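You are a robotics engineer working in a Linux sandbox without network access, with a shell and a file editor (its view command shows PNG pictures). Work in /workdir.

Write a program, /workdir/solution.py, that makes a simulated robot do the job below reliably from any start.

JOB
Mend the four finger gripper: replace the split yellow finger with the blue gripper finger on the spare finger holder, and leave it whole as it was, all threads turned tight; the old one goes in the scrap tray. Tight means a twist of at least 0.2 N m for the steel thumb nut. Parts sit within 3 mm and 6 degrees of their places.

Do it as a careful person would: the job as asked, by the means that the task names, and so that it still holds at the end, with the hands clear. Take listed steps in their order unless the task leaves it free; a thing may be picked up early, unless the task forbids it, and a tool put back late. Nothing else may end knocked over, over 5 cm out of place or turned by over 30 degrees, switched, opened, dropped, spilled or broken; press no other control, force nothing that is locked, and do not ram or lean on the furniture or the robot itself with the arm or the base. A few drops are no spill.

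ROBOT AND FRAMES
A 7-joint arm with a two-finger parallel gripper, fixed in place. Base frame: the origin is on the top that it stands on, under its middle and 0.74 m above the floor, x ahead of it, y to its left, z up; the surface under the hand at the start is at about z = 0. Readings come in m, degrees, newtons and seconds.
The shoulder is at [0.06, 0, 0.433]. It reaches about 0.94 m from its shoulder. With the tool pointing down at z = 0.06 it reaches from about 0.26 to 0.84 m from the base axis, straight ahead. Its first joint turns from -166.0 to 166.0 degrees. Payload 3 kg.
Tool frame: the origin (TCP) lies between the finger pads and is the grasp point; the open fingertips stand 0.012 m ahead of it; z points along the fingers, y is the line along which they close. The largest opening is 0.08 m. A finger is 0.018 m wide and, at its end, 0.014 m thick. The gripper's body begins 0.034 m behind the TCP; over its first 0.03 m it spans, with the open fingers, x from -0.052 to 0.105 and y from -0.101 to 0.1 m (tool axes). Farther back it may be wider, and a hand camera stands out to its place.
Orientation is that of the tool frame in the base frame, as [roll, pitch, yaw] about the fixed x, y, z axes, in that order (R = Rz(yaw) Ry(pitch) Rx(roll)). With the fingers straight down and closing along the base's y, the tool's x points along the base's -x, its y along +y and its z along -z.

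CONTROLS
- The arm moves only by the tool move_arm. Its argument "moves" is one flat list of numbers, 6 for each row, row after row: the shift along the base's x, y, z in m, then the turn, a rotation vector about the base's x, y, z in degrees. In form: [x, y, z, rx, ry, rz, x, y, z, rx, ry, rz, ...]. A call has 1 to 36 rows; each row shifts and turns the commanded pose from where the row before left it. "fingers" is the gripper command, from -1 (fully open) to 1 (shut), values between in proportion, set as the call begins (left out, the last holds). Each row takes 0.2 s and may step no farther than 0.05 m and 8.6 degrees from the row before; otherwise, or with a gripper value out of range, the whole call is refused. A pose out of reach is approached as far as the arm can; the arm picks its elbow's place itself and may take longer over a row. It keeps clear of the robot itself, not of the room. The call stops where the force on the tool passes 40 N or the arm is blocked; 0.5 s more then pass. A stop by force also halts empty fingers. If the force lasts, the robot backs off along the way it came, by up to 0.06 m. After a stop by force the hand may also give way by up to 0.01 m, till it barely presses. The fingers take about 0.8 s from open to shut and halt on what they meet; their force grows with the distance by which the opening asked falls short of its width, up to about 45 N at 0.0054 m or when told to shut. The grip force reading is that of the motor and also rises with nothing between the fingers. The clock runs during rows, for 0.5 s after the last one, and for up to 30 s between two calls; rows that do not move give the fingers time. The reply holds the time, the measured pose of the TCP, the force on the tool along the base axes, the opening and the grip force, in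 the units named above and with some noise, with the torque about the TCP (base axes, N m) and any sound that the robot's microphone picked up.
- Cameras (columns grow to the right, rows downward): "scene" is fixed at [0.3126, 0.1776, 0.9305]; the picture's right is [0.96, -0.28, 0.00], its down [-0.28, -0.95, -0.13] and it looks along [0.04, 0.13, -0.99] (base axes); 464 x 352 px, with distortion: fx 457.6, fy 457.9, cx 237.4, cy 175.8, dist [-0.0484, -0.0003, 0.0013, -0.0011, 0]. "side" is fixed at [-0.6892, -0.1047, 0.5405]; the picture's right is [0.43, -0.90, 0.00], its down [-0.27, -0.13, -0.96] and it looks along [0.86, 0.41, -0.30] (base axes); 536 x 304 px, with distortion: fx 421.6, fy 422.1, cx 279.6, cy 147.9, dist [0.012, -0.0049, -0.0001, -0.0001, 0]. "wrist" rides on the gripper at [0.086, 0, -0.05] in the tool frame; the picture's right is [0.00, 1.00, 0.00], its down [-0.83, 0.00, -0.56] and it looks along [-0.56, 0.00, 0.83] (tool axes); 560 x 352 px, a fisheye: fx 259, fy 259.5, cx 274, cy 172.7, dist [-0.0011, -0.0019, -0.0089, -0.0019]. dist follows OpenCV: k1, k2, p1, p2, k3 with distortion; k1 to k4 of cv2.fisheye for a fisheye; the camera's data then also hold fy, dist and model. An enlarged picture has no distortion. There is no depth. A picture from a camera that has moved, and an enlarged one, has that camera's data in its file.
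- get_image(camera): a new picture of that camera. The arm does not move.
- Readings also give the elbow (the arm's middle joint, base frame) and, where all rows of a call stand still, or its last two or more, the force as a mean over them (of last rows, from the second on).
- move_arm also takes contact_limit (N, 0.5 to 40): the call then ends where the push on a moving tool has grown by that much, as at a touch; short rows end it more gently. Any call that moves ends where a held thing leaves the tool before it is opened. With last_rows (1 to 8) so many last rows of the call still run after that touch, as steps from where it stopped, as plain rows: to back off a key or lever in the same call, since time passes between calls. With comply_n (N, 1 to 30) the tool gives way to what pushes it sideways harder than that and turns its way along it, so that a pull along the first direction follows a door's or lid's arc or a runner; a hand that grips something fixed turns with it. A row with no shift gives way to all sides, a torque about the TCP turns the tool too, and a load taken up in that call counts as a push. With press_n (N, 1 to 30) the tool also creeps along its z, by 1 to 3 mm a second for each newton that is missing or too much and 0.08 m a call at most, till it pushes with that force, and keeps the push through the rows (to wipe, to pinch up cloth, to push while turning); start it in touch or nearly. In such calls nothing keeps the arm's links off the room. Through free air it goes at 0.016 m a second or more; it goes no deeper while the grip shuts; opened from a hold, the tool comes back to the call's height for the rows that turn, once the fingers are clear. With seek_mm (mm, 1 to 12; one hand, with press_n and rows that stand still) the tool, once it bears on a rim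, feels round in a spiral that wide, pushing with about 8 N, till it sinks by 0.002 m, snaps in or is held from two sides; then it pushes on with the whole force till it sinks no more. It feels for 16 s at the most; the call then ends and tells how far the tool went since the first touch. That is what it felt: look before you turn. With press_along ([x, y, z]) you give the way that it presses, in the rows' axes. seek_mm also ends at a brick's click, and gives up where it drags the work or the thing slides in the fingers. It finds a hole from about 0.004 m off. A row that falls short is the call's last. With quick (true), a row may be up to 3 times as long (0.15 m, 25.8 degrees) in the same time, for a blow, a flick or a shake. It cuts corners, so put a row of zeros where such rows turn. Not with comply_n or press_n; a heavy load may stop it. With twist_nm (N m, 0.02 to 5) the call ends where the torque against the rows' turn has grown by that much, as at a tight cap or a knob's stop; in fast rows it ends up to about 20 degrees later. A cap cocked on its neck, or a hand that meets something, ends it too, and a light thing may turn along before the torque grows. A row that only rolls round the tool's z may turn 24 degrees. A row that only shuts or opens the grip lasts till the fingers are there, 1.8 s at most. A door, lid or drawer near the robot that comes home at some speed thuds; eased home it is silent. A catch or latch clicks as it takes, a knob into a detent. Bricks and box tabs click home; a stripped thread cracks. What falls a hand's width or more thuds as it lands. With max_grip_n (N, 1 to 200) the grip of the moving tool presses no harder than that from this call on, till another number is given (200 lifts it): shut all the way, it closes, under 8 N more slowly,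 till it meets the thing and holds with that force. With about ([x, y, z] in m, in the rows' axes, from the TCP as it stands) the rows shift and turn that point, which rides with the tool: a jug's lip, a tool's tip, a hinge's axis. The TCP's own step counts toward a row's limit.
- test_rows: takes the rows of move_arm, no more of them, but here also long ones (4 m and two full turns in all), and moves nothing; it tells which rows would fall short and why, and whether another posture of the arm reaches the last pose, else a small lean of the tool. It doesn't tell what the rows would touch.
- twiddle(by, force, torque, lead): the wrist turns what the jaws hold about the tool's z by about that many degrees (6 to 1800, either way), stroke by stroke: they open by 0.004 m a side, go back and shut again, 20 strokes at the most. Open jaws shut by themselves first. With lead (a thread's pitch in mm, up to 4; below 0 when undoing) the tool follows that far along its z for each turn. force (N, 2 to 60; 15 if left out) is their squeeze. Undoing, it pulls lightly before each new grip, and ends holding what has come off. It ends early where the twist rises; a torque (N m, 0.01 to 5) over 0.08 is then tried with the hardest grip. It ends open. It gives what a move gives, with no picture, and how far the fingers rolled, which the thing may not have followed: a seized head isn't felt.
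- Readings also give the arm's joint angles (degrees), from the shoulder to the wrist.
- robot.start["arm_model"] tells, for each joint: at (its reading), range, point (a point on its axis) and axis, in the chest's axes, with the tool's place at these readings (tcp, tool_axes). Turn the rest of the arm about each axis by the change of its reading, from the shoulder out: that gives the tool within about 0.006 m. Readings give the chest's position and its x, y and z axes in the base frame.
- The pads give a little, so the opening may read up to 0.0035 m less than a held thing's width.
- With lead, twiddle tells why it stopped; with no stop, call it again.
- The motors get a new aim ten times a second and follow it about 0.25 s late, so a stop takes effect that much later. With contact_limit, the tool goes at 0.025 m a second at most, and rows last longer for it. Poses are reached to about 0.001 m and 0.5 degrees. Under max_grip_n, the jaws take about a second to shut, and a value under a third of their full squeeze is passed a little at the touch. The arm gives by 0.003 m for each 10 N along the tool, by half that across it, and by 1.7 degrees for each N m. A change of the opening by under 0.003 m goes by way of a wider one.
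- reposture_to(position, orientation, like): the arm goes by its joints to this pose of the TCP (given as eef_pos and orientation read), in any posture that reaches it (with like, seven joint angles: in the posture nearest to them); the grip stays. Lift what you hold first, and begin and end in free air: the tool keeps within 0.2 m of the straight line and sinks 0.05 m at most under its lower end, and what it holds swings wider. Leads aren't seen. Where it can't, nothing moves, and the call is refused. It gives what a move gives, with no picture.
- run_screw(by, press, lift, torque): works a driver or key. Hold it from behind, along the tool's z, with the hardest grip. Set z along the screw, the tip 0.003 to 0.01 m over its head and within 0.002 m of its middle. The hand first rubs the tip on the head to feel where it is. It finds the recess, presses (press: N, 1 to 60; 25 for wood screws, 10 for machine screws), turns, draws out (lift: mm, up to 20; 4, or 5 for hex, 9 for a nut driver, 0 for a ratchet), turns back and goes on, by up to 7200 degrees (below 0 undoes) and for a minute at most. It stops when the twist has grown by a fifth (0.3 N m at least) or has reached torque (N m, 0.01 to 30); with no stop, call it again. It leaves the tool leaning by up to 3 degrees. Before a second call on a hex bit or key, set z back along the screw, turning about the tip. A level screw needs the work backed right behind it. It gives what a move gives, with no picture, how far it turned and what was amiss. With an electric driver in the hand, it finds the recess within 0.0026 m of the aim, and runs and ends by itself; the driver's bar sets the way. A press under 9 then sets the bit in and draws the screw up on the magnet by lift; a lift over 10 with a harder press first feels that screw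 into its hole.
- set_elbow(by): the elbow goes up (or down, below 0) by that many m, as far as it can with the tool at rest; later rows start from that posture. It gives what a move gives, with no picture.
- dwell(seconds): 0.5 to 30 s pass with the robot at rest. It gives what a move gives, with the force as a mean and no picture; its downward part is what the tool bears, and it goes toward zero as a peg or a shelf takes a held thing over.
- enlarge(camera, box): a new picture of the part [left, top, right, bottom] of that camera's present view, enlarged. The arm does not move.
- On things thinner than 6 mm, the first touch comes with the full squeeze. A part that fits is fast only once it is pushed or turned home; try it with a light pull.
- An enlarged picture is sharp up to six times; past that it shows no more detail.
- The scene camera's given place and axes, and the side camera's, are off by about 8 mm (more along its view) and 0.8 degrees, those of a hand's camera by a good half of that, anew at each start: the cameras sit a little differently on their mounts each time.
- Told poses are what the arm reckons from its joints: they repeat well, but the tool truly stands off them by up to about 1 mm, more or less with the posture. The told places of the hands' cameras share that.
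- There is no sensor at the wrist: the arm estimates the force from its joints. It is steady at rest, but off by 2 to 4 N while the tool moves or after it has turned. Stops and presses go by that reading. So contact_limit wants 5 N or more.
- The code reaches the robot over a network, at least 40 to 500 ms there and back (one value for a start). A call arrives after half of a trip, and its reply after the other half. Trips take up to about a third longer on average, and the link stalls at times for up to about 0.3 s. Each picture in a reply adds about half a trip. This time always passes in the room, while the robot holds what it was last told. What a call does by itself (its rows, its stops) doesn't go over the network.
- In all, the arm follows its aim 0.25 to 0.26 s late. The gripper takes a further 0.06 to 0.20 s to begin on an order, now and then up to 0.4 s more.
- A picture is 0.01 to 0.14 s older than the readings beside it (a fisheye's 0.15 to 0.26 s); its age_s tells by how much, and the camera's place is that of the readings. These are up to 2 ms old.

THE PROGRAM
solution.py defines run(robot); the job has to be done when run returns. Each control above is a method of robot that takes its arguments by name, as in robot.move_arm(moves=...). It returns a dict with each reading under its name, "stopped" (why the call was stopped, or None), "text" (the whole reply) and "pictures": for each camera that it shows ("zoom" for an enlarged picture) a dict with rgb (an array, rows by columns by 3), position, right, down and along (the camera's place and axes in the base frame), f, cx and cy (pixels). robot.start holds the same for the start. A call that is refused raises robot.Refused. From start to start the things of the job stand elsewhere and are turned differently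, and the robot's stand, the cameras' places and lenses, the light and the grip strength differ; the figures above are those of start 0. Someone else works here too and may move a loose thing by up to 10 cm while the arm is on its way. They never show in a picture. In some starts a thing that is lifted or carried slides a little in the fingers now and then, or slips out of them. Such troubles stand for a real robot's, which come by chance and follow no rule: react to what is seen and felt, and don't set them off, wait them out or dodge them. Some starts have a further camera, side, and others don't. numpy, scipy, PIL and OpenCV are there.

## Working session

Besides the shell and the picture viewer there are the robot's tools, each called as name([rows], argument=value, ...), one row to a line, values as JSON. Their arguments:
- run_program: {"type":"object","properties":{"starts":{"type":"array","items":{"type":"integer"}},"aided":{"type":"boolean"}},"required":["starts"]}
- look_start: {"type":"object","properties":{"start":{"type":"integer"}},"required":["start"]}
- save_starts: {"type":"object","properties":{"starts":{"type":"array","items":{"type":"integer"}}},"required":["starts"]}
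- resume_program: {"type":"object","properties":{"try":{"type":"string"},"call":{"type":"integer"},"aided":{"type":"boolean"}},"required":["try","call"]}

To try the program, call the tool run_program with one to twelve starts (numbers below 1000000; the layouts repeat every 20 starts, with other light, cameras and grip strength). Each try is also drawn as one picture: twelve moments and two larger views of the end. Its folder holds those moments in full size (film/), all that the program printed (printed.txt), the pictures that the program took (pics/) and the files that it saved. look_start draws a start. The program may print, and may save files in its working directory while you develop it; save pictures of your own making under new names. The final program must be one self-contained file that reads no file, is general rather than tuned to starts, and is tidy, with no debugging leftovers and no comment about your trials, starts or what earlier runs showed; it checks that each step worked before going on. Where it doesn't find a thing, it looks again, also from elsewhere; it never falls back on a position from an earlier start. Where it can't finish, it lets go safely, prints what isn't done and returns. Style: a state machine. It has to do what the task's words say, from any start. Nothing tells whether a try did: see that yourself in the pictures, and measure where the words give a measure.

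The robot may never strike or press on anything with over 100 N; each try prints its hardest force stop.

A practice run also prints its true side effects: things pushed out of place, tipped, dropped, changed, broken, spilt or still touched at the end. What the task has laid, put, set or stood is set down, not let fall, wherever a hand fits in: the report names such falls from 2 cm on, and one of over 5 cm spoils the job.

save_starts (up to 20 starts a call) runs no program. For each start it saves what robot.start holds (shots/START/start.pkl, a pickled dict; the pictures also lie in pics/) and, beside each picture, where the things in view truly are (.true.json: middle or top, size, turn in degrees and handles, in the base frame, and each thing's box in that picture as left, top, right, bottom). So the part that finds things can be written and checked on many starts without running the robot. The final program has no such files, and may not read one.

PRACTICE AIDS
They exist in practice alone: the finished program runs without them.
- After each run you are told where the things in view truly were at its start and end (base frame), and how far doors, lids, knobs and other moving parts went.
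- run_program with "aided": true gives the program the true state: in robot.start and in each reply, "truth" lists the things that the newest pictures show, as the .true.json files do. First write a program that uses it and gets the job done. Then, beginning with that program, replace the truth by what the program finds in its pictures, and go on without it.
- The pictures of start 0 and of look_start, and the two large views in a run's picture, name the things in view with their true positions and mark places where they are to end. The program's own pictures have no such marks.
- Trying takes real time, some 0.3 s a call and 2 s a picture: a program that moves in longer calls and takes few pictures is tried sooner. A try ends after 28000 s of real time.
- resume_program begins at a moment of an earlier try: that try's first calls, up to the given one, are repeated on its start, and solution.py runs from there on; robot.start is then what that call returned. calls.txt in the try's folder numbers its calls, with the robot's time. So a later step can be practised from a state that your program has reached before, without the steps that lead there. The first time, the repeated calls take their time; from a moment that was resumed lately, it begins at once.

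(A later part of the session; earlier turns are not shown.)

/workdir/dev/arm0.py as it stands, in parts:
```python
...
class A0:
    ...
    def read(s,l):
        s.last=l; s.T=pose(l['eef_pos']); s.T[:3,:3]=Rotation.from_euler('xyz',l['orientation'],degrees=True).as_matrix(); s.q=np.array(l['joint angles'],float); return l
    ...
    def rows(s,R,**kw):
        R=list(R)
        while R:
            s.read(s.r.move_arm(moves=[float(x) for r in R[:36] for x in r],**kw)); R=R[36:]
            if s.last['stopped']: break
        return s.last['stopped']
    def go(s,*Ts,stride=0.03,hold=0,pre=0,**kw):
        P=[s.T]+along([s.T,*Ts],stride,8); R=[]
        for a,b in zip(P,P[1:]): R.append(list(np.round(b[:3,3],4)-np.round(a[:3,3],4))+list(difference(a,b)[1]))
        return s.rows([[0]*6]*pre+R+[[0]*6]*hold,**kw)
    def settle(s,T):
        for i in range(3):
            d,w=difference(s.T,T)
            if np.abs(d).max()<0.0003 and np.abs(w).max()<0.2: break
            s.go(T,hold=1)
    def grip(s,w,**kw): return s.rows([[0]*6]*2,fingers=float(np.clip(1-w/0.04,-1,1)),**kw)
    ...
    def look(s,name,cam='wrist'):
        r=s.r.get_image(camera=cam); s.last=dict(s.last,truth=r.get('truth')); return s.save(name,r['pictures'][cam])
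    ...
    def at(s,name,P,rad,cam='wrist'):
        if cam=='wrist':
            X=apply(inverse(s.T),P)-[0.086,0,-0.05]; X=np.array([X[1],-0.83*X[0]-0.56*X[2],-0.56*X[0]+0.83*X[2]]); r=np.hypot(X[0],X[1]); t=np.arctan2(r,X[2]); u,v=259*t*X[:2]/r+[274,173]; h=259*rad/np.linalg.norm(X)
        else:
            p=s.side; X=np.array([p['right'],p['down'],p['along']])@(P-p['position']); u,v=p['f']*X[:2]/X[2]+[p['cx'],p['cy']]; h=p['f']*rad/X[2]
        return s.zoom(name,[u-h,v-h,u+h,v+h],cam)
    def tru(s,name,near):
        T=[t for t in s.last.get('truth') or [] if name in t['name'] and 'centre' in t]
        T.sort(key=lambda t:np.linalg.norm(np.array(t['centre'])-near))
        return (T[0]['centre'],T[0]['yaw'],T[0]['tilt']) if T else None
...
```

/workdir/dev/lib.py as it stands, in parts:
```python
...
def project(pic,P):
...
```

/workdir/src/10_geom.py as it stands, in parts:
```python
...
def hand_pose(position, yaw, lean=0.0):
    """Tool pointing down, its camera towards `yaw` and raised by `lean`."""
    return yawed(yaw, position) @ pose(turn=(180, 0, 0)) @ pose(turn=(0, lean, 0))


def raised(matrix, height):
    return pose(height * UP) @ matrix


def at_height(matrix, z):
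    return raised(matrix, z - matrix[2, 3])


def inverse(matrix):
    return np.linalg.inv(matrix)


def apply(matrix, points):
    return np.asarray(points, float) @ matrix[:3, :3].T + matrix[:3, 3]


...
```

View /workdir/v/a.png

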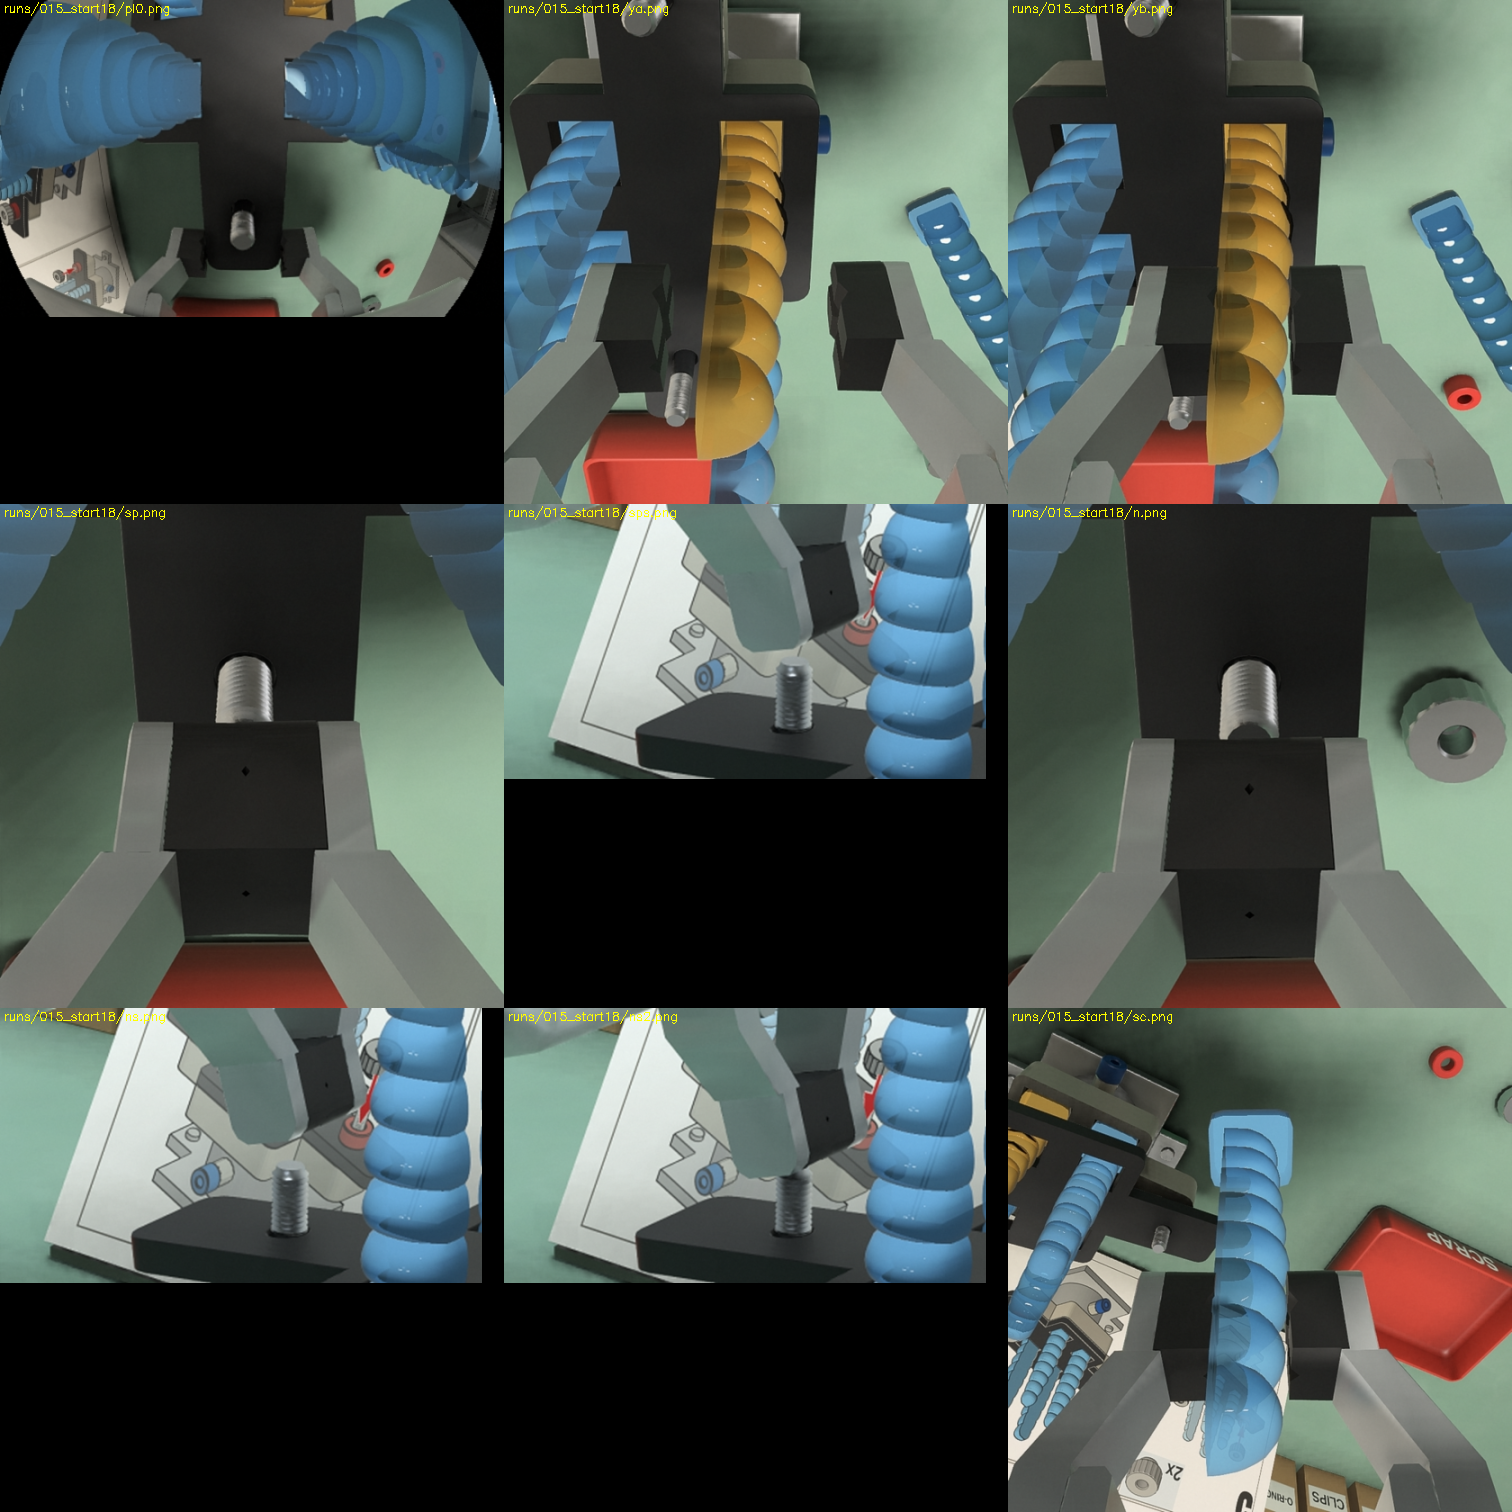

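```bash
cd /workdir; R=runs/015_start18; sed -n '17,24p' $R/printed.txt; sed -n '299,415p' $R/calls.txt | tr '\n' ';'
```

```text
spacer down t 657.1 p [0.202, 0.3923, 0.0158] o [179.7, -17.0, 45.2] F [-1.2, 1.0, -0.5] T [-0.1, -0.14, 0.01] op 0.0192 g 19.6 j [31.8, 48.3, 26.9, 132.9, -126.3, 26.0, -51.8] stopped in row 9: the force on the tool changed by as much as was asked; the commanded pos []
plate grip t 675.5 p [0.3992, 0.3493, 0.0863] o [-180.0, -19.9, -135.0] F [1.4, 1.4, -0.4] T [-0.29, 0.16, 0.08] op 0.0337 g 42.1 j [45.2, 36.8, 0.6, 121.3, -0.1, 41.8, 0.8]  []
plate down t 686.0 p [0.4734, 0.5436, 0.0147] o [-179.9, -19.9, -135.1] F [0.3, 0.3, 2.2] T [-0.05, 0.06, 0.0] op 0.0 g 28.9 j [50.1, 76.1, 3.6, 55.1, -1.4, 68.7, 7.4] stopped in row 11: the force on the tool changed by as much as was asked; the commanded po []
grip t 702.1 p [0.3043, 0.2902, 0.1451] o [-179.9, -10.3, -134.7] F [-0.1, -0.9, -0.5] T [0.12, -0.02, -0.02] op 0.0138 g 24.5 j [43.5, 14.6, 5.5, 151.9, -1.9, 23.9, 5.6]  []
([0.304, 0.291, 0.115], 135.0, 1)
([0.303, 0.291, 0.13], 135.0, 1)
yellow down t 708.9 p [0.3086, 0.2931, 0.1653] o [179.3, -10.8, -134.6] F [-1.9, -2.1, -0.3] T [0.08, -0.03, -0.01] op 0.0135 g 23.7 j [42.4, 11.3, 6.6, 151.3, 0.2, 28.2, 3.5] stopped in row 12: the force on the tool changed by as much as was asked; the commanded po []
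grip spare t 724.5 p [0.2954, 0.4149, 0.0784] o [179.8, -10.2, 164.1] F [-0.7, -0.4, 0.1] T [0.01, -0.13, -0.18] op 0.0138 g 25.0 j [48.5, 34.3, 10.4, 134.7, 16.0, 14.8, 57.7]  []
299 630.6 s move_arm;300 630.9 s get_image;301 631.9 s move_arm;302 635.0 s move_arm;303 636.5 s move_arm;304 638.6 s move_arm;305 641.9 s move_arm;306 643.8 s move_arm;307 646.1 s move_arm;308 647.5 s move_arm;309 649.7 s move_arm;310 654.5 s move_arm;311 657.1 s move_arm;312 658.6 s move_arm;313 661.3 s move_arm;314 665.5 s reposture_to;315 667.5 s move_arm;316 669.5 s move_arm;317 670.7 s move_arm;318 671.9 s move_arm;319 673.0 s move_arm;320 674.2 s move_arm;321 675.5 s move_arm;322 675.7 s get_image;323 679.7 s move_arm;324 683.2 s move_arm;325 686.0 s move_arm;326 687.6 s move_arm;327 689.7 s move_arm;328 692.9 s move_arm;329 695.4 s move_arm;330 696.5 s move_arm;331 697.6 s move_arm;332 698.8 s move_arm;333 699.0 s enlarge;334 700.8 s move_arm;335 702.1 s move_arm;336 702.3 s enlarge;337 704.1 s move_arm;338 704.4 s enlarge;339 705.7 s move_arm;340 708.9 s move_arm;341 710.2 s move_arm;342 711.3 s move_arm;343 714.7 s move_arm;344 714.9 s enlarge;345 718.0 s move_arm;346 719.1 s move_arm;347 720.3 s move_arm;348 721.4 s move_arm;349 721.6 s enlarge;350 723.2 s move_arm;351 724.5 s move_arm;352 724.8 s enlarge;353 727.2 s move_arm;354 727.4 s enlarge;355 730.2 s move_arm;356 731.3 s move_arm;357 732.4 s move_arm;358 733.5 s move_arm;359 733.7 s enlarge;360 734.0 s enlarge;361 736.2 s move_arm;362 736.4 s enlarge;363 738.2 s move_arm;364 739.5 s move_arm;365 739.7 s enlarge;366 743.8 s move_arm;367 745.5 s move_arm;368 746.7 s move_arm;369 747.8 s move_arm;370 748.9 s move_arm;371 750.5 s move_arm;372 751.8 s move_arm;373 755.7 s move_arm;374 755.9 s get_image;375 757.1 s move_arm;376 758.3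 s move_arm;377 759.4 s move_arm;378 763.8 s move_arm;379 764.9 s move_arm;380 766.0 s move_arm;381 767.1 s move_arm;382 767.4 s enlarge;383 773.5 s move_arm;384 775.0 s move_arm;385 777.1 s move_arm;386 777.3 s enlarge;387 777.6 s get_image;388 781.0 s move_arm;389 783.2 s move_arm;390 785.2 s move_arm;391 786.6 s move_arm;392 789.8 s move_arm;393 791.8 s move_arm;394 792.9 s move_arm;395 794.0 s move_arm;396 794.2 s enlarge;397 794.5 s enlarge;398 796.9 s move_arm;399 798.7 s move_arm;400 800.2 s move_arm;401 803.8 s move_arm;402 805.8 s move_arm;403 807.9 s move_arm;404 809.2 s move_arm;405 813.4 s move_arm;406 815.0 s move_arm;407 816.1 s move_arm;408 817.2 s move_arm;409 817.4 s enlarge;410 817.7 s enlarge;411 822.1 s move_arm;412 822.4 s enlarge;
```

```bash
cd /workdir; python3 - <<'E'
s=open('dev/arm0.py').read()
s=s.replace("            if s.last['stopped']: break","            if s.last['stopped']:\n                if 'as much as was asked' not in s.last['stopped']: print('  STOP',s.last['t'],s.last['eef_pos'],s.last['opening'],s.last['stopped'][:200],[l for l in s.last['text'].split('\\n') if 'sound' in l or 'hear' in l])\n                break")
open('dev/arm0.py','w').write(s)
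E
cat > dev/e12.py <<'E'
def soft(a,T,lim=6,stride=0.0006):
    return a.go(T,stride=stride,contact_limit=lim)
def rep(a,T,like):
    o=Rotation.from_matrix(T[:3,:3]).as_euler('xyz',degrees=True)
    a.read(a.r.reposture_to(position=T[:3,3].tolist(),orientation=o.tolist(),like=like))
def shut(a,n):
    a.rows([[0]*6],fingers=1,max_grip_n=n); a.rows([[0]*6]*3)
def run(robot):
    C=np.array([0.3359,0.2864,0]); a=A0(robot,C)
    H=lambda p,z,y=45,l=17: hand_pose(p+z*Z,y,l); P=C+0.04*U+0.17*V
    a.go(H(P,0.019)); soft(a,H(P,0.010)); a.grip(0.04); a.go(H(P,0.27))
    H=lambda p,z,y=225,l=17: hand_pose(p+z*Z,y,l)
    rep(a,H(C+0.2*U+0.15*V,0.27),[45,10,0,140,0,65,0])
    Q=C+0.25*U+0.15*V
    for i in range(8):
        a.go(H(Q,0.1),fingers=0,hold=1); a.look('x'); t=a.tru('nut',Q); P=np.array(t[0])*[1,1,0]
        if t[2]>5 or np.linalg.norm(P-Q)>0.15: print('lost',t); break
        a.go(H(P,0.05)); a.go(H(P,0.0155),contact_limit=8); shut(a,200 if i%2 else 30); a.look('x'); rel=lambda: (np.round(apply(inverse(a.T),a.tru('nut',a.T[:3,3])[0])*1000,1),a.tru('nut',a.T[:3,3])[1:],a.last['opening'],a.last['grasp_force'])
        print(i,'grip',rel()); a.at('g%d'%i,a.T[:3,3],0.03)
        for T in (H(P,0.22),H(C+0.068*U,0.22),H(Q,0.22),H(Q,0.019)):
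            st=a.go(T,hold=1); a.look('x'); print('   ',a.last['t'],rel())
            if st: break
        else:
            a.at('h%d'%i,a.T[:3,3],0.03); soft(a,H(Q,0.01))
        a.grip(0.04); a.go(raised(a.T,0.05))
E
cat src/10_geom.py src/20_kin.py dev/arm0.py dev/e12.py > solution.py
```

```text
(no output)
```

resume_program(try="013_start18", call=299, aided=true)

```text
start 18: the program ran to its end; ended at 761 s after 99 calls; force stops 0; side effects: none; picture: runs/016_start18/film.png
truly, at the start (base frame, m): blue gripper finger middle [0.332, 0.318, 0.115], turned 135.0 degrees; blue gripper finger middle [0.296, 0.415, 0.049], turned 74.0 degrees; blue gripper finger middle [0.368, 0.283, 0.115], turned -45.0 degrees; blue gripper finger middle [0.339, 0.255, 0.115], turned -45.0 degrees; retainer plate middle [0.336, 0.286, 0.076], turned -135.0 degrees; red spacer middle [0.384, 0.334, 0.085], turned -135.0 degrees; red spacer middle [0.288, 0.238, 0.085], turned -135.0 degrees; steel thumb nut middle [0.384, 0.334, 0.097], turned -135.0 degrees; steel thumb nut middle [0.288, 0.238, 0.097], turned -135.0 degrees; split yellow finger middle [0.304, 0.29, 0.115], turned 135.0 degrees; mend scrap top [0.555, 0.477, 0.004], turned -135.0 degrees; spare finger holder middle [0.095, 0.187, 0.007], turned -135.0 degrees
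truly, at the end (base frame, m): blue gripper finger middle [0.332, 0.318, 0.115], turned 135.0 degrees; blue gripper finger middle [0.296, 0.415, 0.049], turned 74.0 degrees; blue gripper finger middle [0.368, 0.283, 0.115], turned -45.0 degrees; blue gripper finger middle [0.339, 0.255, 0.115], turned -45.0 degrees; retainer plate middle [0.336, 0.286, 0.076], turned -135.0 degrees; red spacer middle [0.364, 0.527, 0.005], turned -133.0 degrees; red spacer middle [0.288, 0.238, 0.085], turned -135.0 degrees; steel thumb nut middle [0.348, 0.614, 0.008], turned -109.0 degrees; steel thumb nut middle [0.244, 0.434, 0.008], turned -121.0 degrees; split yellow finger middle [0.304, 0.29, 0.115], turned 135.0 degrees; mend scrap top [0.555, 0.477, 0.004], turned -135.0 degrees; scrap tray middle [0.555, 0.477, 0.015], turned -135.0 degrees; gripper leaflet middle [0.498, 0.156, 0.133], turned -137.0 degrees
0 grip (array([-3.3,  0.7,  6.5]), (-159.0, 0), 0.0252, 26.8)
    653.2 (array([-3.6, -0.1,  6.1]), (-159.0, 0), 0.0252, 26.5)
    656.0 (array([-3.3,  0.1,  7.3]), (-159.0, 0), 0.0252, 26.5)
    658.9 (array([-3. , -0.3,  6.6]), (-160.0, 0), 0.0252, 27.1)
    661.7 (array([-3.6, -0.1,  6.8]), (-159.0, 0), 0.0252, 26.1)
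1 grip (array([-1.1,  0.4,  7.2]), (-159.0, 0), 0.025, 41.8)
    678.6 (array([-2.2,  0.1,  7.4]), (-159.0, 0), 0.025, 42.2)
    681.5 (array([-1.6, -0.1,  7.5]), (-159.0, 0), 0.025, 41.8)
    684.3 (array([-1.2,  0.1,  7.2]), (-159.0, 0), 0.025, 42.0)
    687.1 (array([-1.9,  0.6,  7.4]), (-159.0, 0), 0.025, 41.8)
2 grip (array([-2.9,  0.8,  6.1]), (-159.0, 0), 0.0252, 25.3)
    705.0 (array([-2.7, -0.2,  6.7]), (-159.0, 0), 0.0252, 24.9)
    707.9 (array([-3.3,  0.6,  6.1]), (-159.0, 0), 0.0252, 25.3)
    710.7 (array([-3. , -0.5,  6.7]), (-159.0, 0), 0.0252, 25.4)
    713.4 (array([-3. ,  0.3,  6.3]), (-159.0, 0), 0.0252, 25.1)
3 grip (array([-3.3,  0.4,  6.8]), (-159.0, 0), 0.025, 42.7)
    729.6 (array([-2.8,  0.7,  6.9]), (-159.0, 0), 0.025, 41.5)
    732.5 (array([-2.9,  0.1,  7.4]), (-159.0, 0), 0.025, 41.7)
    735.4 (array([-2.9,  0.5,  7.5]), (-159.0, 0), 0.025, 42.5)
    738.0 (array([-3. ,  0. ,  7.2]), (-159.0, 0), 0.025, 41.9)
4 grip (array([-2.9,  0.7,  6.7]), (-159.0, 0), 0.0252, 25.3)
  STOP 755.2 [0.4093, 0.5716, 0.1953] 0.0 stopped in row 8: the held thing left the tool; the commanded pose is now the measured one []
    755.2 (array([-39.7,  72.7, 183.8]), (-109.0, 180), 0.0, 32.1)
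lost ([0.348, 0.614, 0.008], -109.0, 180)
```

```bash
cd /workdir; cat > dev/e13.py <<'E'
def soft(a,T,lim=6,stride=0.0006):
    return a.go(T,stride=stride,contact_limit=lim)
def brief(a,tag):
    l=a.last; print(tag,l['t'],'p',l['eef_pos'],'yaw',l['orientation'][2],'F',l['wrist_force'],'T',l['ft_torque'],'op',l['opening'],l['grasp_force'],(l['stopped'] or '')[:60],[x for x in l['text'].split('\n') if 'sound' in x or 'hear' in x or 'micro' in x])
def run(robot):
    C=np.array([0.3359,0.2864,0]); a=A0(robot,C); a.side=a.look('side','side'); N=C-0.068*U
    H=lambda p,z,y=45,l=17: hand_pose(p+z*Z,y,l)
    a.go(at_height(a.T,0.125),H(N,0.125,77)); a.settle(H(N,0.122,77)); brief(a,'above'); a.at('n0',N+0.105*Z,0.025); a.at('n0s',N+0.105*Z,0.025,'side')
    soft(a,H(N,0.105,77)); brief(a,'touch'); a.at('n1s',N+0.105*Z,0.025,'side'); print(a.tru('nut',N))
    z=a.T[2,3]
    for i in range(45):
        if i: a.go(H(N,z,77),fingers=0.15,pre=1)
        kw=dict(press_n=4,press_along=[0,0,-1]) if i<4 else dict(twist_nm=0.3)
        a.rows([[0]*6],fingers=1,max_grip_n=30)
        a.rows([[0,0,0,0,0,-8]]*8,**kw); brief(a,str(i))
        if i<4: z=a.T[2,3]
        else: z=max(z-0.00022,0.106)
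        if i in(1,3,10): a.at('m%d'%i,N+0.105*Z,0.025,'side'); print(a.tru('nut',N))
        if i>20 and a.last['stopped']: break
    a.at('tight',N+0.105*Z,0.025,'side'); print(a.tru('nut',N))
    for g in (30,45,200):
        a.go(H(N,0.106,60),fingers=0.15,pre=1); a.rows([[0]*6],fingers=1,max_grip_n=g); a.rows([[0]*6]*3); brief(a,'grip')
        for i in range(8):
            a.rows([[0,0,0,0,0,-0.7],[0]*6,[0]*6]); brief(a,'  step')
        a.at('t%d'%g,N+0.105*Z,0.02); print(a.tru('nut',N))
    a.go(H(N,0.106,45),fingers=0.15,pre=1); a.rows([[0]*6],fingers=1,max_grip_n=200); a.rows([[0]*6]*3); brief(a,'grip')
    for i in range(12):
        a.rows([[0,0,0,0,0,0.7],[0]*6,[0]*6]); brief(a,'  undo')
    a.at('u',N+0.105*Z,0.02); print(a.tru('nut',N))
E
cat src/10_geom.py src/20_kin.py dev/arm0.py dev/e13.py > solution.py
```

```text
(no output)
```

resume_program(try="013_start18", call=299, aided=true)

```text
start 18: the program ran to its end; ended at 838 s after 130 calls; force stops 20, the hardest at 88 N; side effects: mend spacer1 is still touched; picture: runs/017_start18/film.png
truly, at the start (base frame, m): blue gripper finger middle [0.332, 0.318, 0.115], turned 135.0 degrees; blue gripper finger middle [0.296, 0.415, 0.049], turned 74.0 degrees; blue gripper finger middle [0.368, 0.283, 0.115], turned -45.0 degrees; blue gripper finger middle [0.339, 0.255, 0.115], turned -45.0 degrees; retainer plate middle [0.336, 0.286, 0.076], turned -135.0 degrees; red spacer middle [0.384, 0.334, 0.085], turned -135.0 degrees; red spacer middle [0.288, 0.238, 0.085], turned -135.0 degrees; steel thumb nut middle [0.384, 0.334, 0.097], turned -135.0 degrees; steel thumb nut middle [0.288, 0.238, 0.097], turned -135.0 degrees; split yellow finger middle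 [0.304, 0.29, 0.115], turned 135.0 degrees; mend scrap top [0.555, 0.477, 0.004], turned -135.0 degrees; spare finger holder middle [0.095, 0.187, 0.007], turned -135.0 degrees
truly, at the end (base frame, m): blue gripper finger middle [0.332, 0.318, 0.115], turned 135.0 degrees; blue gripper finger middle [0.296, 0.415, 0.049], turned 74.0 degrees; blue gripper finger middle [0.368, 0.283, 0.115], turned -45.0 degrees; blue gripper finger middle [0.345, 0.249, 0.117], turned -43.0 degrees; retainer plate middle [0.336, 0.286, 0.086], turned -135.0 degrees; red spacer middle [0.364, 0.527, 0.005], turned -133.0 degrees; red spacer middle [0.288, 0.239, 0.09], turned 166.0 degrees; steel thumb nut middle [0.406, 0.569, 0.008], turned -160.0 degrees; steel thumb nut middle [0.251, 0.281, 0.008], turned -124.0 degrees; split yellow finger middle [0.305, 0.277, 0.118], turned 139.0 degrees; mend scrap top [0.555, 0.477, 0.004], turned -135.0 degrees; gripper leaflet middle [0.498, 0.156, 0.133], turned -137.0 degrees; spare finger holder middle [0.095, 0.187, 0.007], turned -135.0 degrees; scrap tray middle [0.555, 0.477, 0.015], turned -135.0 degrees; stock carton middle [0.336, -0.138, 0.03], turned -134.0 degrees; stock carton middle [0.292, -0.182, 0.035], turned -136.0 degrees
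, 0.281, 0.008], -124.0, 180)
grip 806.0 p [0.288, 0.2383, 0.1063] yaw 59.8 F [-0.7, -0.2, 1.5] T [0.01, -0.05, -0.09] op 0.0175 41.9  []
  step 807.4 p [0.288, 0.2383, 0.1062] yaw 59.3 F [0.9, 0.8, -0.3] T [-0.05, 0.11, -0.04] op 0.0175 42.3  []
  step 808.7 p [0.2879, 0.2383, 0.1062] yaw 58.8 F [-0.9, -0.9, 0.1] T [0.1, -0.05, -0.08] op 0.0175 42.1  []
  step 810.0 p [0.288, 0.2383, 0.1061] yaw 57.9 F [-1.3, -0.1, 1.6] T [-0.02, -0.08, -0.08] op 0.0175 42.2  []
  step 811.4 p [0.288, 0.2383, 0.106] yaw 57.1 F [-1.6, -0.1, 1.7] T [-0.01, -0.07, -0.06] op 0.0175 42.2  []
  step 812.7 p [0.288, 0.2383, 0.106] yaw 56.6 F [-1.4, 0.8, 0.7] T [-0.05, -0.07, -0.08] op 0.0175 42.1  []
  step 814.0 p [0.2879, 0.2383, 0.106] yaw 55.7 F [-0.9, -0.4, 0.9] T [0.07, -0.03, -0.06] op 0.0175 41.3  []
  step 815.3 p [0.2879, 0.2383, 0.1059] yaw 55.2 F [0.5, 0.2, 1.1] T [-0.04, 0.06, -0.02] op 0.0175 42.1  []
  step 816.7 p [0.2879, 0.2383, 0.1059] yaw 54.4 F [2.6, 1.4, 1.2] T [-0.12, 0.19, -0.01] op 0.0175 42.4  []
([0.251, 0.281, 0.008], -124.0, 180)
grip 821.1 p [0.2875, 0.2377, 0.1065] yaw 45.0 F [-0.9, 0.1, 0.8] T [0.02, -0.01, 0.0] op 0.0174 42.1  []
  undo 822.5 p [0.2876, 0.2378, 0.1065] yaw 45.4 F [-1.9, -2.3, 0.3] T [0.02, 0.02, 0.01] op 0.0174 41.5  []
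  undo 823.9 p [0.2876, 0.2379, 0.1065] yaw 46.4 F [-1.8, -3.7, -0.5] T [0.1, 0.0, 0.03] op 0.0174 42.3  []
  undo 825.2 p [0.2875, 0.2378, 0.1065] yaw 46.9 F [-2.1, -3.6, 0.3] T [0.07, 0.01, 0.01] op 0.0174 42.2  []
  undo 826.5 p [0.2876, 0.2379, 0.1065] yaw 47.4 F [-1.2, -3.7, 0.3] T [0.09, 0.1, 0.01] op 0.0174 42.2  []
  undo 827.8 p [0.2874, 0.2379, 0.1065] yaw 48.4 F [-1.8, -4.2, -0.2] T [0.13, 0.08, 0.01] op 0.0174 42.0  []
  undo 829.1 p [0.2875, 0.238, 0.1065] yaw 49.2 F [-1.7, -3.9, 0.2] T [0.16, 0.1, 0.05] op 0.0174 42.1  []
  undo 830.5 p [0.2876, 0.238, 0.1065] yaw 49.7 F [-2.0, -3.2, 1.1] T [0.11, 0.05, 0.02] op 0.0174 42.3  []
  undo 831.8 p [0.2876, 0.2379, 0.1064] yaw 50.5 F [-1.8, -1.9, -0.4] T [0.04, 0.0, 0.0] op 0.0174 41.3  []
  undo 833.2 p [0.2876, 0.2379, 0.1064] yaw 51.2 F [-2.4, -2.7, 0.6] T [0.1, -0.14, -0.02] op 0.0174 41.8  []
  undo 834.5 p [0.2876, 0.2379, 0.1064] yaw 51.7 F [-2.6, -3.1, 1.5] T [0.1, -0.14, -0.03] op 0.0174 42.3  []
  undo 835.8 p [0.2876, 0.2379, 0.1063] yaw 52.7 F [-2.4, -3.5, 0.5] T [0.15, -0.1, 0.0] op 0.0174 42.0  []
  undo 837.1 p [0.2876, 0.2379, 0.1063] yaw 53.2 F [-0.5, -2.7, -0.5] T [0.06, 0.07, 0.02] op 0.0174 41.5  []
([0.251, 0.281, 0.008], -124.0, 180)
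```

```bash
cd /workdir; cat runs/017_start18/printed.txt | cut -c1-200
```

```text
  STOP 633.8 [0.2696, 0.2929, 0.1258] 0.0248 stopped in row 11: the force on the tool passed its limit at 45 N (the readings are from after the stop); the commanded pose is now the measured one []
  STOP 634.9 [0.2701, 0.2786, 0.1271] 0.0248 stopped in row 2: the force on the tool passed its limit at 88 N (the readings are from after the stop); the commanded pose is now the measured one []
  STOP 636.2 [0.2749, 0.2642, 0.1258] 0.0248 stopped in row 3: the force on the tool passed its limit at 44 N (the readings are from after the stop); the commanded pose is now the measured one []
  STOP 637.3 [0.2748, 0.2592, 0.1252] 0.0248 stopped in row 2: the force on the tool passed its limit at 44 N (the readings are from after the stop); the commanded pose is now the measured one []
above 637.3 p [0.2748, 0.2592, 0.1252] yaw 84.9 F [-2.4, 3.2, 2.5] T [-0.14, -0.41, 0.19] op 0.0248 24.5 stopped in row 2: the force on the tool passed its limit at  []
touch 639.7 p [0.2749, 0.2592, 0.1249] yaw 85.1 F [0.4, 2.7, 0.9] T [-0.17, -0.07, 0.23] op 0.0248 24.5 stopped in row 5: the force on the tool changed by as much a []
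([0.275, 0.259, 0.117], -81.0, 3)
0 643.3 p [0.2762, 0.2595, 0.1227] yaw 19.6 F [-0.4, 2.0, 1.0] T [-0.26, -0.06, 0.02] op 0.0248 25.0  []
1 650.3 p [0.2878, 0.2375, 0.1176] yaw 12.9 F [0.3, 2.1, 1.5] T [-0.23, 0.1, 0.09] op 0.0 12.4  []
([0.251, 0.281, 0.008], -124.0, 180)
  STOP 657.9 [0.2874, 0.2377, 0.1164] 0.0 stopped in row 8: the force on the tool passed its limit at 40 N (the readings are from after the stop); the commanded pose is now the measured one []
2 657.9 p [0.2874, 0.2377, 0.1164] yaw 28.8 F [1.4, 1.8, 2.4] T [-0.18, 0.18, 0.08] op 0.0 0.0 stopped in row 8: the force on the tool passed its limit at  []
  STOP 664.9 [0.2878, 0.2379, 0.1171] 0.0 stopped in row 8: the force on the tool passed its limit at 40 N (the readings are from after the stop); the commanded pose is now the measured one []
3 664.9 p [0.2878, 0.2379, 0.1171] yaw 23.7 F [-2.2, 1.7, 1.4] T [-0.09, -0.17, 0.07] op 0.0 0.2 stopped in row 8: the force on the tool passed its limit at  []
([0.251, 0.281, 0.008], -124.0, 180)
  STOP 671.9 [0.2887, 0.238, 0.117] 0.0 stopped in row 7: the force on the tool passed its limit at 40 N (the readings are from after the stop); the commanded pose is now the measured one []
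4 671.9 p [0.2887, 0.238, 0.117] yaw 36.4 F [-3.3, -0.4, -2.3] T [-0.04, -0.37, 0.02] op 0.0 0.0 stopped in row 7: the force on the tool passed its limit at  []
5 678.8 p [0.288, 0.2387, 0.1169] yaw 13.2 F [-0.7, -0.9, 0.7] T [0.18, -0.02, 0.06] op 0.0 31.6  []
6 685.9 p [0.2872, 0.2381, 0.1167] yaw 12.6 F [-0.2, 0.6, 1.3] T [-0.11, 0.02, 0.02] op 0.0 8.0  []
  STOP 693.1 [0.288, 0.2375, 0.1167] 0.0 stopped in row 7: the force on the tool passed its limit at 40 N (the readings are from after the stop); the commanded pose is now the measured one []
7 693.1 p [0.288, 0.2375, 0.1167] yaw 36.5 F [-2.2, -1.7, 1.8] T [0.04, -0.21, 0.15] op 0.0 0.2 stopped in row 7: the force on the tool passed its limit at  []
  STOP 697.6 [0.2878, 0.2378, 0.1168] 0.0 stopped in row 1: the force on the tool passed its limit at 40 N (the readings are from after the stop); the commanded pose is now the measured one []
  STOP 699.1 [0.2867, 0.2379, 0.1171] 0.0 stopped in row 4: the force on the tool passed its limit at 40 N (the readings are from after the stop); the commanded pose is now the measured one []
8 699.1 p [0.2867, 0.2379, 0.1171] yaw 57.7 F [0.9, 1.6, -0.5] T [-0.2, 0.08, -0.13] op 0.0 8.4 stopped in row 4: the force on the tool passed its limit at  []
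9 706.0 p [0.288, 0.2382, 0.1168] yaw 13.1 F [-1.4, -1.1, 3.2] T [-0.02, -0.19, 0.23] op 0.0 5.9  []
  STOP 712.1 [0.2879, 0.2384, 0.115] 0.0073 stopped in row 2: the torque grew by the amount asked; the commanded pose is now the measured one []
10 712.1 p [0.2879, 0.2384, 0.115] yaw 68.6 F [-1.3, 0.4, 0.2] T [0.07, -0.1, -0.09] op 0.0073 24.2 stopped in row 2: the torque grew by the amount asked; the c []
([0.251, 0.281, 0.008], -124.0, 180)
  STOP 717.7 [0.2877, 0.2382, 0.1168] 0.0 stopped in row 4: the force on the tool passed its limit at 40 N (the readings are from after the stop); the commanded pose is now the measured one []
11 717.7 p [0.2877, 0.2382, 0.1168] yaw 63.2 F [-0.3, 1.3, 1.2] T [-0.17, -0.04, 0.02] op 0.0 2.1 stopped in row 4: the force on the tool passed its limit at  []
  STOP 723.5 [0.2882, 0.2384, 0.115] 0.0074 stopped in row 5: the force on the tool passed its limit at 40 N (the readings are from after the stop); the commanded pose is now the measured one []
12 723.5 p [0.2882, 0.2384, 0.115] yaw 48.2 F [0.4, 1.4, 2.9] T [-0.21, -0.03, 0.1] op 0.0074 24.5 stopped in row 5: the force on the tool passed its limit at  []
  STOP 729.4 [0.2872, 0.2375, 0.1166] 0.0 stopped in row 3: the held thing left the tool; the commanded pose is now the measured one []
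13 729.4 p [0.2872, 0.2375, 0.1166] yaw 65.9 F [0.7, -0.4, 2.1] T [-0.05, 0.14, 0.06] op 0.0 0.0 stopped in row 3: the held thing left the tool; the commande []
  STOP 734.1 [0.2879, 0.2387, 0.1145] 0.0072 stopped in row 3: the force on the tool passed its limit at 40 N (the readings are from after the stop); the commanded pose is now the measured one []
14 734.1 p [0.2879, 0.2387, 0.1145] yaw 66.1 F [-0.1, 0.9, 0.4] T [-0.05, -0.08, -0.1] op 0.0072 35.0 stopped in row 3: the force on the tool passed its limit at  []
  STOP 739.1 [0.2877, 0.2384, 0.1147] 0.0073 stopped in row 3: the force on the tool passed its limit at 40 N (the readings are from after the stop); the commanded pose is now the measured one []
15 739.1 p [0.2877, 0.2384, 0.1147] yaw 66.9 F [0.3, 0.6, 0.4] T [-0.01, 0.12, 0.04] op 0.0073 23.7 stopped in row 3: the force on the tool passed its limit at  []
  STOP 744.3 [0.2877, 0.2384, 0.1146] 0.0073 stopped in row 3: the force on the tool passed its limit at 40 N (the readings are from after the stop); the commanded pose is now the measured one []
16 744.3 p [0.2877, 0.2384, 0.1146] yaw 64.6 F [1.1, -1.3, -1.0] T [-0.06, -0.01, -0.18] op 0.0073 34.7 stopped in row 3: the force on the tool passed its limit at  []
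  STOP 749.1 [0.2877, 0.2383, 0.1146] 0.0073 stopped in row 2: the force on the tool passed its limit at 40 N (the readings are from after the stop); the commanded pose is now the measured one []
17 749.1 p [0.2877, 0.2383, 0.1146] yaw 72.8 F [-0.5, 1.2, 2.4] T [-0.22, -0.19, -0.04] op 0.0073 35.1 stopped in row 2: the force on the tool passed its limit at  []
  STOP 753.6 [0.2879, 0.238, 0.1139] 0.0072 stopped in row 3: the force on the tool passed its limit at 40 N (the readings are from after the stop); the commanded pose is now the measured one []
18 753.6 p [0.2879, 0.238, 0.1139] yaw 67.5 F [0.3, -0.4, 0.5] T [0.14, -0.03, 0.07] op 0.0072 33.9 stopped in row 3: the force on the tool passed its limit at  []
  STOP 758.6 [0.288, 0.2387, 0.1145] 0.0073 stopped in row 3: the force on the tool passed its limit at 40 N (the readings are from after the stop); the commanded pose is now the measured one []
19 758.6 p [0.288, 0.2387, 0.1145] yaw 71.4 F [0.5, 0.7, 0.0] T [-0.23, 0.04, 0.01] op 0.0073 34.6 stopped in row 3: the force on the tool passed its limit at  []
  STOP 763.5 [0.288, 0.2383, 0.1132] 0.0072 stopped in row 3: the force on the tool passed its limit at 40 N (the readings are from after the stop); the commanded pose is now the measured one []
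20 763.5 p [0.288, 0.2383, 0.1132] yaw 65.3 F [1.4, -0.1, 1.9] T [-0.06, 0.06, 0.12] op 0.0072 34.3 stopped in row 3: the force on the tool passed its limit at  []
  STOP 770.6 [0.2889, 0.2386, 0.1134] 0.0073 stopped in row 8: the force on the tool passed its limit at 40 N (the readings are from after the stop); the commanded pose is now the measured one []
21 770.6 p [0.2889, 0.2386, 0.1134] yaw 21.6 F [-1.2, 1.7, 1.1] T [-0.1, -0.19, -0.02] op 0.0073 25.0 stopped in row 8: the force on the tool passed its limit at  []
([0.251, 0.281, 0.008], -124.0, 180)
grip 776.4 p [0.2879, 0.2385, 0.1061] yaw 59.9 F [-0.1, 0.4, -0.7] T [0.06, 0.04, 0.03] op 0.0179 24.7  []
  step 777.7 p [0.288, 0.2385, 0.106] yaw 59.1 F [-0.6, 0.1, -0.1] T [0.09, -0.04, 0.05] op 0.0179 24.7  []
  step 779.0 p [0.2879, 0.2385, 0.106] yaw 58.6 F [0.2, -0.4, -0.1] T [0.13, 0.0, 0.09] op 0.0179 24.9  []
  step 780.4 p [0.2879, 0.2384, 0.1058] yaw 57.7 F [0.9, 1.4, -0.2] T [-0.08, 0.06, 0.12] op 0.0179 24.6  []
  step 781.7 p [0.2879, 0.2384, 0.1057] yaw 57.2 F [0.4, -0.4, -0.5] T [0.13, 0.01, 0.11] op 0.0179 25.0  []
  step 783.0 p [0.2879, 0.2385, 0.1057] yaw 56.4 F [-0.2, -0.3, -0.3] T [0.13, -0.08, 0.07] op 0.0179 24.9  []
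  step 784.3 p [0.2879, 0.2385, 0.1056] yaw 55.9 F [-0.5, 0.0, 0.9] T [0.03, -0.08, 0.06] op 0.0179 24.9  []
  step 785.6 p [0.2879, 0.2386, 0.1056] yaw 54.9 F [-0.3, -0.7, 0.3] T [0.12, -0.07, 0.12] op 0.0179 24.7  []
  step 787.0 p [0.2878, 0.2386, 0.1056] yaw 54.4 F [-0.3, -0.6, -0.1] T [0.13, -0.07, 0.12] op 0.0179 25.2  []
([0.251, 0.281, 0.008], -124.0, 180)
grip 791.1 p [0.2878, 0.2384, 0.1061] yaw 59.9 F [0.7, -2.8, -0.7] T [0.32, 0.06, 0.1] op 0.0175 42.1  []
  step 792.5 p [0.2878, 0.2384, 0.1061] yaw 59.4 F [2.6, -1.2, -0.9] T [0.2, 0.25, 0.13] op 0.0175 42.0  []
  step 793.8 p [0.2878, 0.2384, 0.1061] yaw 58.4 F [0.9, 0.7, 0.0] T [-0.01, 0.12, 0.06] op 0.0175 42.2  []
  step 795.1 p [0.2878, 0.2385, 0.106] yaw 57.9 F [0.4, -0.3, 0.1] T [0.09, 0.09, 0.08] op 0.0175 42.1  []
  step 796.4 p [0.2877, 0.2385, 0.106] yaw 57.0 F [1.8, 1.3, 1.4] T [-0.07, 0.24, 0.08] op 0.0175 41.7  []
  step 797.7 p [0.2877, 0.2385, 0.1059] yaw 56.5 F [0.9, -0.5, 1.6] T [0.11, 0.17, 0.1] op 0.0175 42.2  []
  step 799.1 p [0.2881, 0.2379, 0.1059] yaw 55.7 F [-1.8, 1.1, 0.7] T [-0.05, -0.01, 0.05] op 0.0175 41.9  []
  step 800.4 p [0.2881, 0.2379, 0.1059] yaw 55.2 F [0.2, 2.6, 2.2] T [-0.26, 0.14, 0.07] op 0.0175 41.6  []
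  step 801.7 p [0.2879, 0.238, 0.1063] yaw 54.3 F [0.7, 0.2, -0.5] T [0.05, 0.07, 0.07] op 0.0175 42.0  []
([0.251, 0.281, 0.008], -124.0, 180)
grip 806.0 p [0.288, 0.2383, 0.1063] yaw 59.8 F [-0.7, -0.2, 1.5] T [0.01, -0.05, -0.09] op 0.0175 41.9  []
  step 807.4 p [0.288, 0.2383, 0.1062] yaw 59.3 F [0.9, 0.8, -0.3] T [-0.05, 0.11, -0.04] op 0.0175 42.3  []
  step 808.7 p [0.2879, 0.2383, 0.1062] yaw 58.8 F [-0.9, -0.9, 0.1] T [0.1, -0.05, -0.08] op 0.0175 42.1  []
  step 810.0 p [0.288, 0.2383, 0.1061] yaw 57.9 F [-1.3, -0.1, 1.6] T [-0.02, -0.08, -0.08] op 0.0175 42.2  []
  step 811.4 p [0.288, 0.2383, 0.106] yaw 57.1 F [-1.6, -0.1, 1.7] T [-0.01, -0.07, -0.06] op 0.0175 42.2  []
  step 812.7 p [0.288, 0.2383, 0.106] yaw 56.6 F [-1.4, 0.8, 0.7] T [-0.05, -0.07, -0.08] op 0.0175 42.1  []
  step 814.0 p [0.2879, 0.2383, 0.106] yaw 55.7 F [-0.9, -0.4, 0.9] T [0.07, -0.03, -0.06] op 0.0175 41.3  []
  step 815.3 p [0.2879, 0.2383, 0.1059] yaw 55.2 F [0.5, 0.2, 1.1] T [-0.04, 0.06, -0.02] op 0.0175 42.1  []
  step 816.7 p [0.2879, 0.2383, 0.1059] yaw 54.4 F [2.6, 1.4, 1.2] T [-0.12, 0.19, -0.01] op 0.0175 42.4  []
([0.251, 0.281, 0.008], -124.0, 180)
grip 821.1 p [0.2875, 0.2377, 0.1065] yaw 45.0 F [-0.9, 0.1, 0.8] T [0.02, -0.01, 0.0] op 0.0174 42.1  []
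  undo 822.5 p [0.2876, 0.2378, 0.1065] yaw 45.4 F [-1.9, -2.3, 0.3] T [0.02, 0.02, 0.01] op 0.0174 41.5  []
  undo 823.9 p [0.2876, 0.2379, 0.1065] yaw 46.4 F [-1.8, -3.7, -0.5] T [0.1, 0.0, 0.03] op 0.0174 42.3  []
  undo 825.2 p [0.2875, 0.2378, 0.1065] yaw 46.9 F [-2.1, -3.6, 0.3] T [0.07, 0.01, 0.01] op 0.0174 42.2  []
  undo 826.5 p [0.2876, 0.2379, 0.1065] yaw 47.4 F [-1.2, -3.7, 0.3] T [0.09, 0.1, 0.01] op 0.0174 42.2  []
  undo 827.8 p [0.2874, 0.2379, 0.1065] yaw 48.4 F [-1.8, -4.2, -0.2] T [0.13, 0.08, 0.01] op 0.0174 42.0  []
  undo 829.1 p [0.2875, 0.238, 0.1065] yaw 49.2 F [-1.7, -3.9, 0.2] T [0.16, 0.1, 0.05] op 0.0174 42.1  []
  undo 830.5 p [0.2876, 0.238, 0.1065] yaw 49.7 F [-2.0, -3.2, 1.1] T [0.11, 0.05, 0.02] op 0.0174 42.3  []
  undo 831.8 p [0.2876, 0.2379, 0.1064] yaw 50.5 F [-1.8, -1.9, -0.4] T [0.04, 0.0, 0.0] op 0.0174 41.3  []
  undo 833.2 p [0.2876, 0.2379, 0.1064] yaw 51.2 F [-2.4, -2.7, 0.6] T [0.1, -0.14, -0.02] op 0.0174 41.8  []
  undo 834.5 p [0.2876, 0.2379, 0.1064] yaw 51.7 F [-2.6, -3.1, 1.5] T [0.1, -0.14, -0.03] op 0.0174 42.3  []
  undo 835.8 p [0.2876, 0.2379, 0.1063] yaw 52.7 F [-2.4, -3.5, 0.5] T [0.15, -0.1, 0.0] op 0.0174 42.0  []
  undo 837.1 p [0.2876, 0.2379, 0.1063] yaw 53.2 F [-0.5, -2.7, -0.5] T [0.06, 0.07, 0.02] op 0.0174 41.5  []
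([0.251, 0.281, 0.008], -124.0, 180)
```

```bash
cd /workdir; cat > t8.py <<'E'
import sys; sys.path.insert(0,'dev')
from lib import *; from mont import mont
def rect(pic,C,z,u0,u1,v0,v1,res):
    uu,vv=np.meshgrid(np.arange(u0,u1,res),np.arange(v1,v0,-res))
    uv=project(pic,C+uu.reshape(-1,1)*U+vv.reshape(-1,1)*V+z*Z).astype(np.float32).reshape(*uu.shape,2)
    im=cv2.remap(np.ascontiguousarray(pic['rgb'][...,::-1]),uv[...,0],uv[...,1],cv2.INTER_CUBIC)
    for u in np.arange(np.ceil(u0*100),u1*100)/100:
        for v in np.arange(np.ceil(v0*100),v1*100)/100: cv2.circle(im,(int(round((u-u0)/res)),int(round((v1-v)/res))),2 if abs(u)<1e-6 or abs(v)<1e-6 else 1,(0,255,255),-1)
    return im
L=lambda f:pickle.load(open(f,'rb'))
C=np.array([0.3359,0.2864,0])
a=rect(L('runs/013_start18/p4.pkl'),C+0.19*U+0.085*V,0.008,-0.11,0.11,-0.055,0.055,0.0002)
b=rect(L('runs/013_start18/pocket2.pkl'),C,0.072,-0.11,0.11,-0.055,0.055,0.0002)
cv2.imwrite('v/a.png',np.vstack([a,b]))
p=L('runs/013_start18/pocket2.pkl'); print({k:v for k,v in p.items() if k!='rgb'})
p=L('runs/013_start18/p4.pkl'); print({k:v for k,v in p.items() if k!='rgb'})
E
python3 t8.py; ls runs/003_start8 runs/004_start18 runs/006_start18 runs/009_start0 | tr '\n' ' '; nproc; free -g | head -2
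```

```text
{'position': array([0.2855, 0.2721, 0.2733]), 'right': array([-7.074e-01,  7.068e-01,  6.000e-04]), 'down': array([0.698 , 0.6985, 0.1581]), 'along': array([ 0.1113,  0.1123, -0.9874]), 'f': 618.0, 'cx': 381.6, 'cy': 219.3, 'age_s': 0.203, 'tool': array([[-6.39809345e-01, -7.07106781e-01, -3.01071424e-01,
         3.24700000e-01],
       [-6.39809345e-01,  7.07106781e-01, -3.01071424e-01,
         3.11500000e-01],
       [ 4.25779292e-01,  1.38777878e-16, -9.04827052e-01,
         1.90100000e-01],
       [ 0.00000000e+00,  0.00000000e+00,  0.00000000e+00,
         1.00000000e+00]]), 'opening': 0.0498}
{'position': array([0.4284, 0.4984, 0.1527]), 'right': array([-0.7049,  0.7093,  0.005 ]), 'down': array([0.688 , 0.6821, 0.2478]), 'along': array([ 0.1723,  0.1781, -0.9688]), 'f': 259.0, 'cx': 274.0, 'cy': 172.7, 'fy': 259.5, 'dist': array([-0.0011, -0.0019, -0.0089, -0.0019]), 'model': 'fisheye', 'age_s': 0.203, 'tool': array([[-0.66604354, -0.70459948, -0.24479701,  0.4727    ],
       [-0.66372266,  0.70958814, -0.23655211,  0.5432    ],
       [ 0.34037955,  0.00492331, -0.94027524,  0.075     ],
       [ 0.        ,  0.        ,  0.        ,  1.        ]]), 'opening': 0.0497}
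runs/003_start8: calls.txt d4.pkl d4.png film film.png leaf.pkl leaf.png pics printed.txt s4.pkl s4.png solution.py v1.pkl v1.png v2.pkl v2.png v3.pkl v3.png v4.pkl v4.png v5.pkl v5.png z1.pkl z1.png z1b.pkl z1b.png z2.pkl z2.png z3.pkl z3.png z3b.pkl z3b.png z4.pkl z4.png z5.pkl z5.png zd4.pkl zd4.png zs4.pkl zs4.png  runs/004_start18: calls.txt film film.png pics pose0.pkl pose1.pkl pose2.pkl pose3.pkl printed.txt shut.pkl shut.png side0.pkl side0.png side1.pkl side1.png side2.pkl side2.png side3.pkl side3.png solution.py zhalf.pkl zhalf.png zshut.pkl zshut.png zside0.pkl zside0.png zside1.pkl zside1.png zside2.pkl zside2.png zside3.pkl zside3.png  runs/006_start18: calls.txt film film.png pics printed.txt s0.pkl s0.png solution.py w0.pkl w0.png z0.pkl z0.png z1.pkl z1.png zz0.pkl zz0.png zz1.pkl zz1.png zz10.pkl zz10.png zz11.pkl zz11.png zz2.pkl zz2.png zz3.pkl zz3.png zz4.pkl zz4.png zz5.pkl zz5.png zz6.pkl zz6.png zz7.pkl zz7.png zz8.pkl zz8.png zz9.pkl zz9.png  runs/009_start0: calls.txt film film.png pics printed.txt s0.pkl s0.png s1.pkl s1.png s2.pkl s2.png solution.py w0.pkl w0.png w1.pkl w1.png z0.pkl z0.png 2
               total        used        free      shared  buff/cache   available
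Mem:               3           0           3           0           0           3
```

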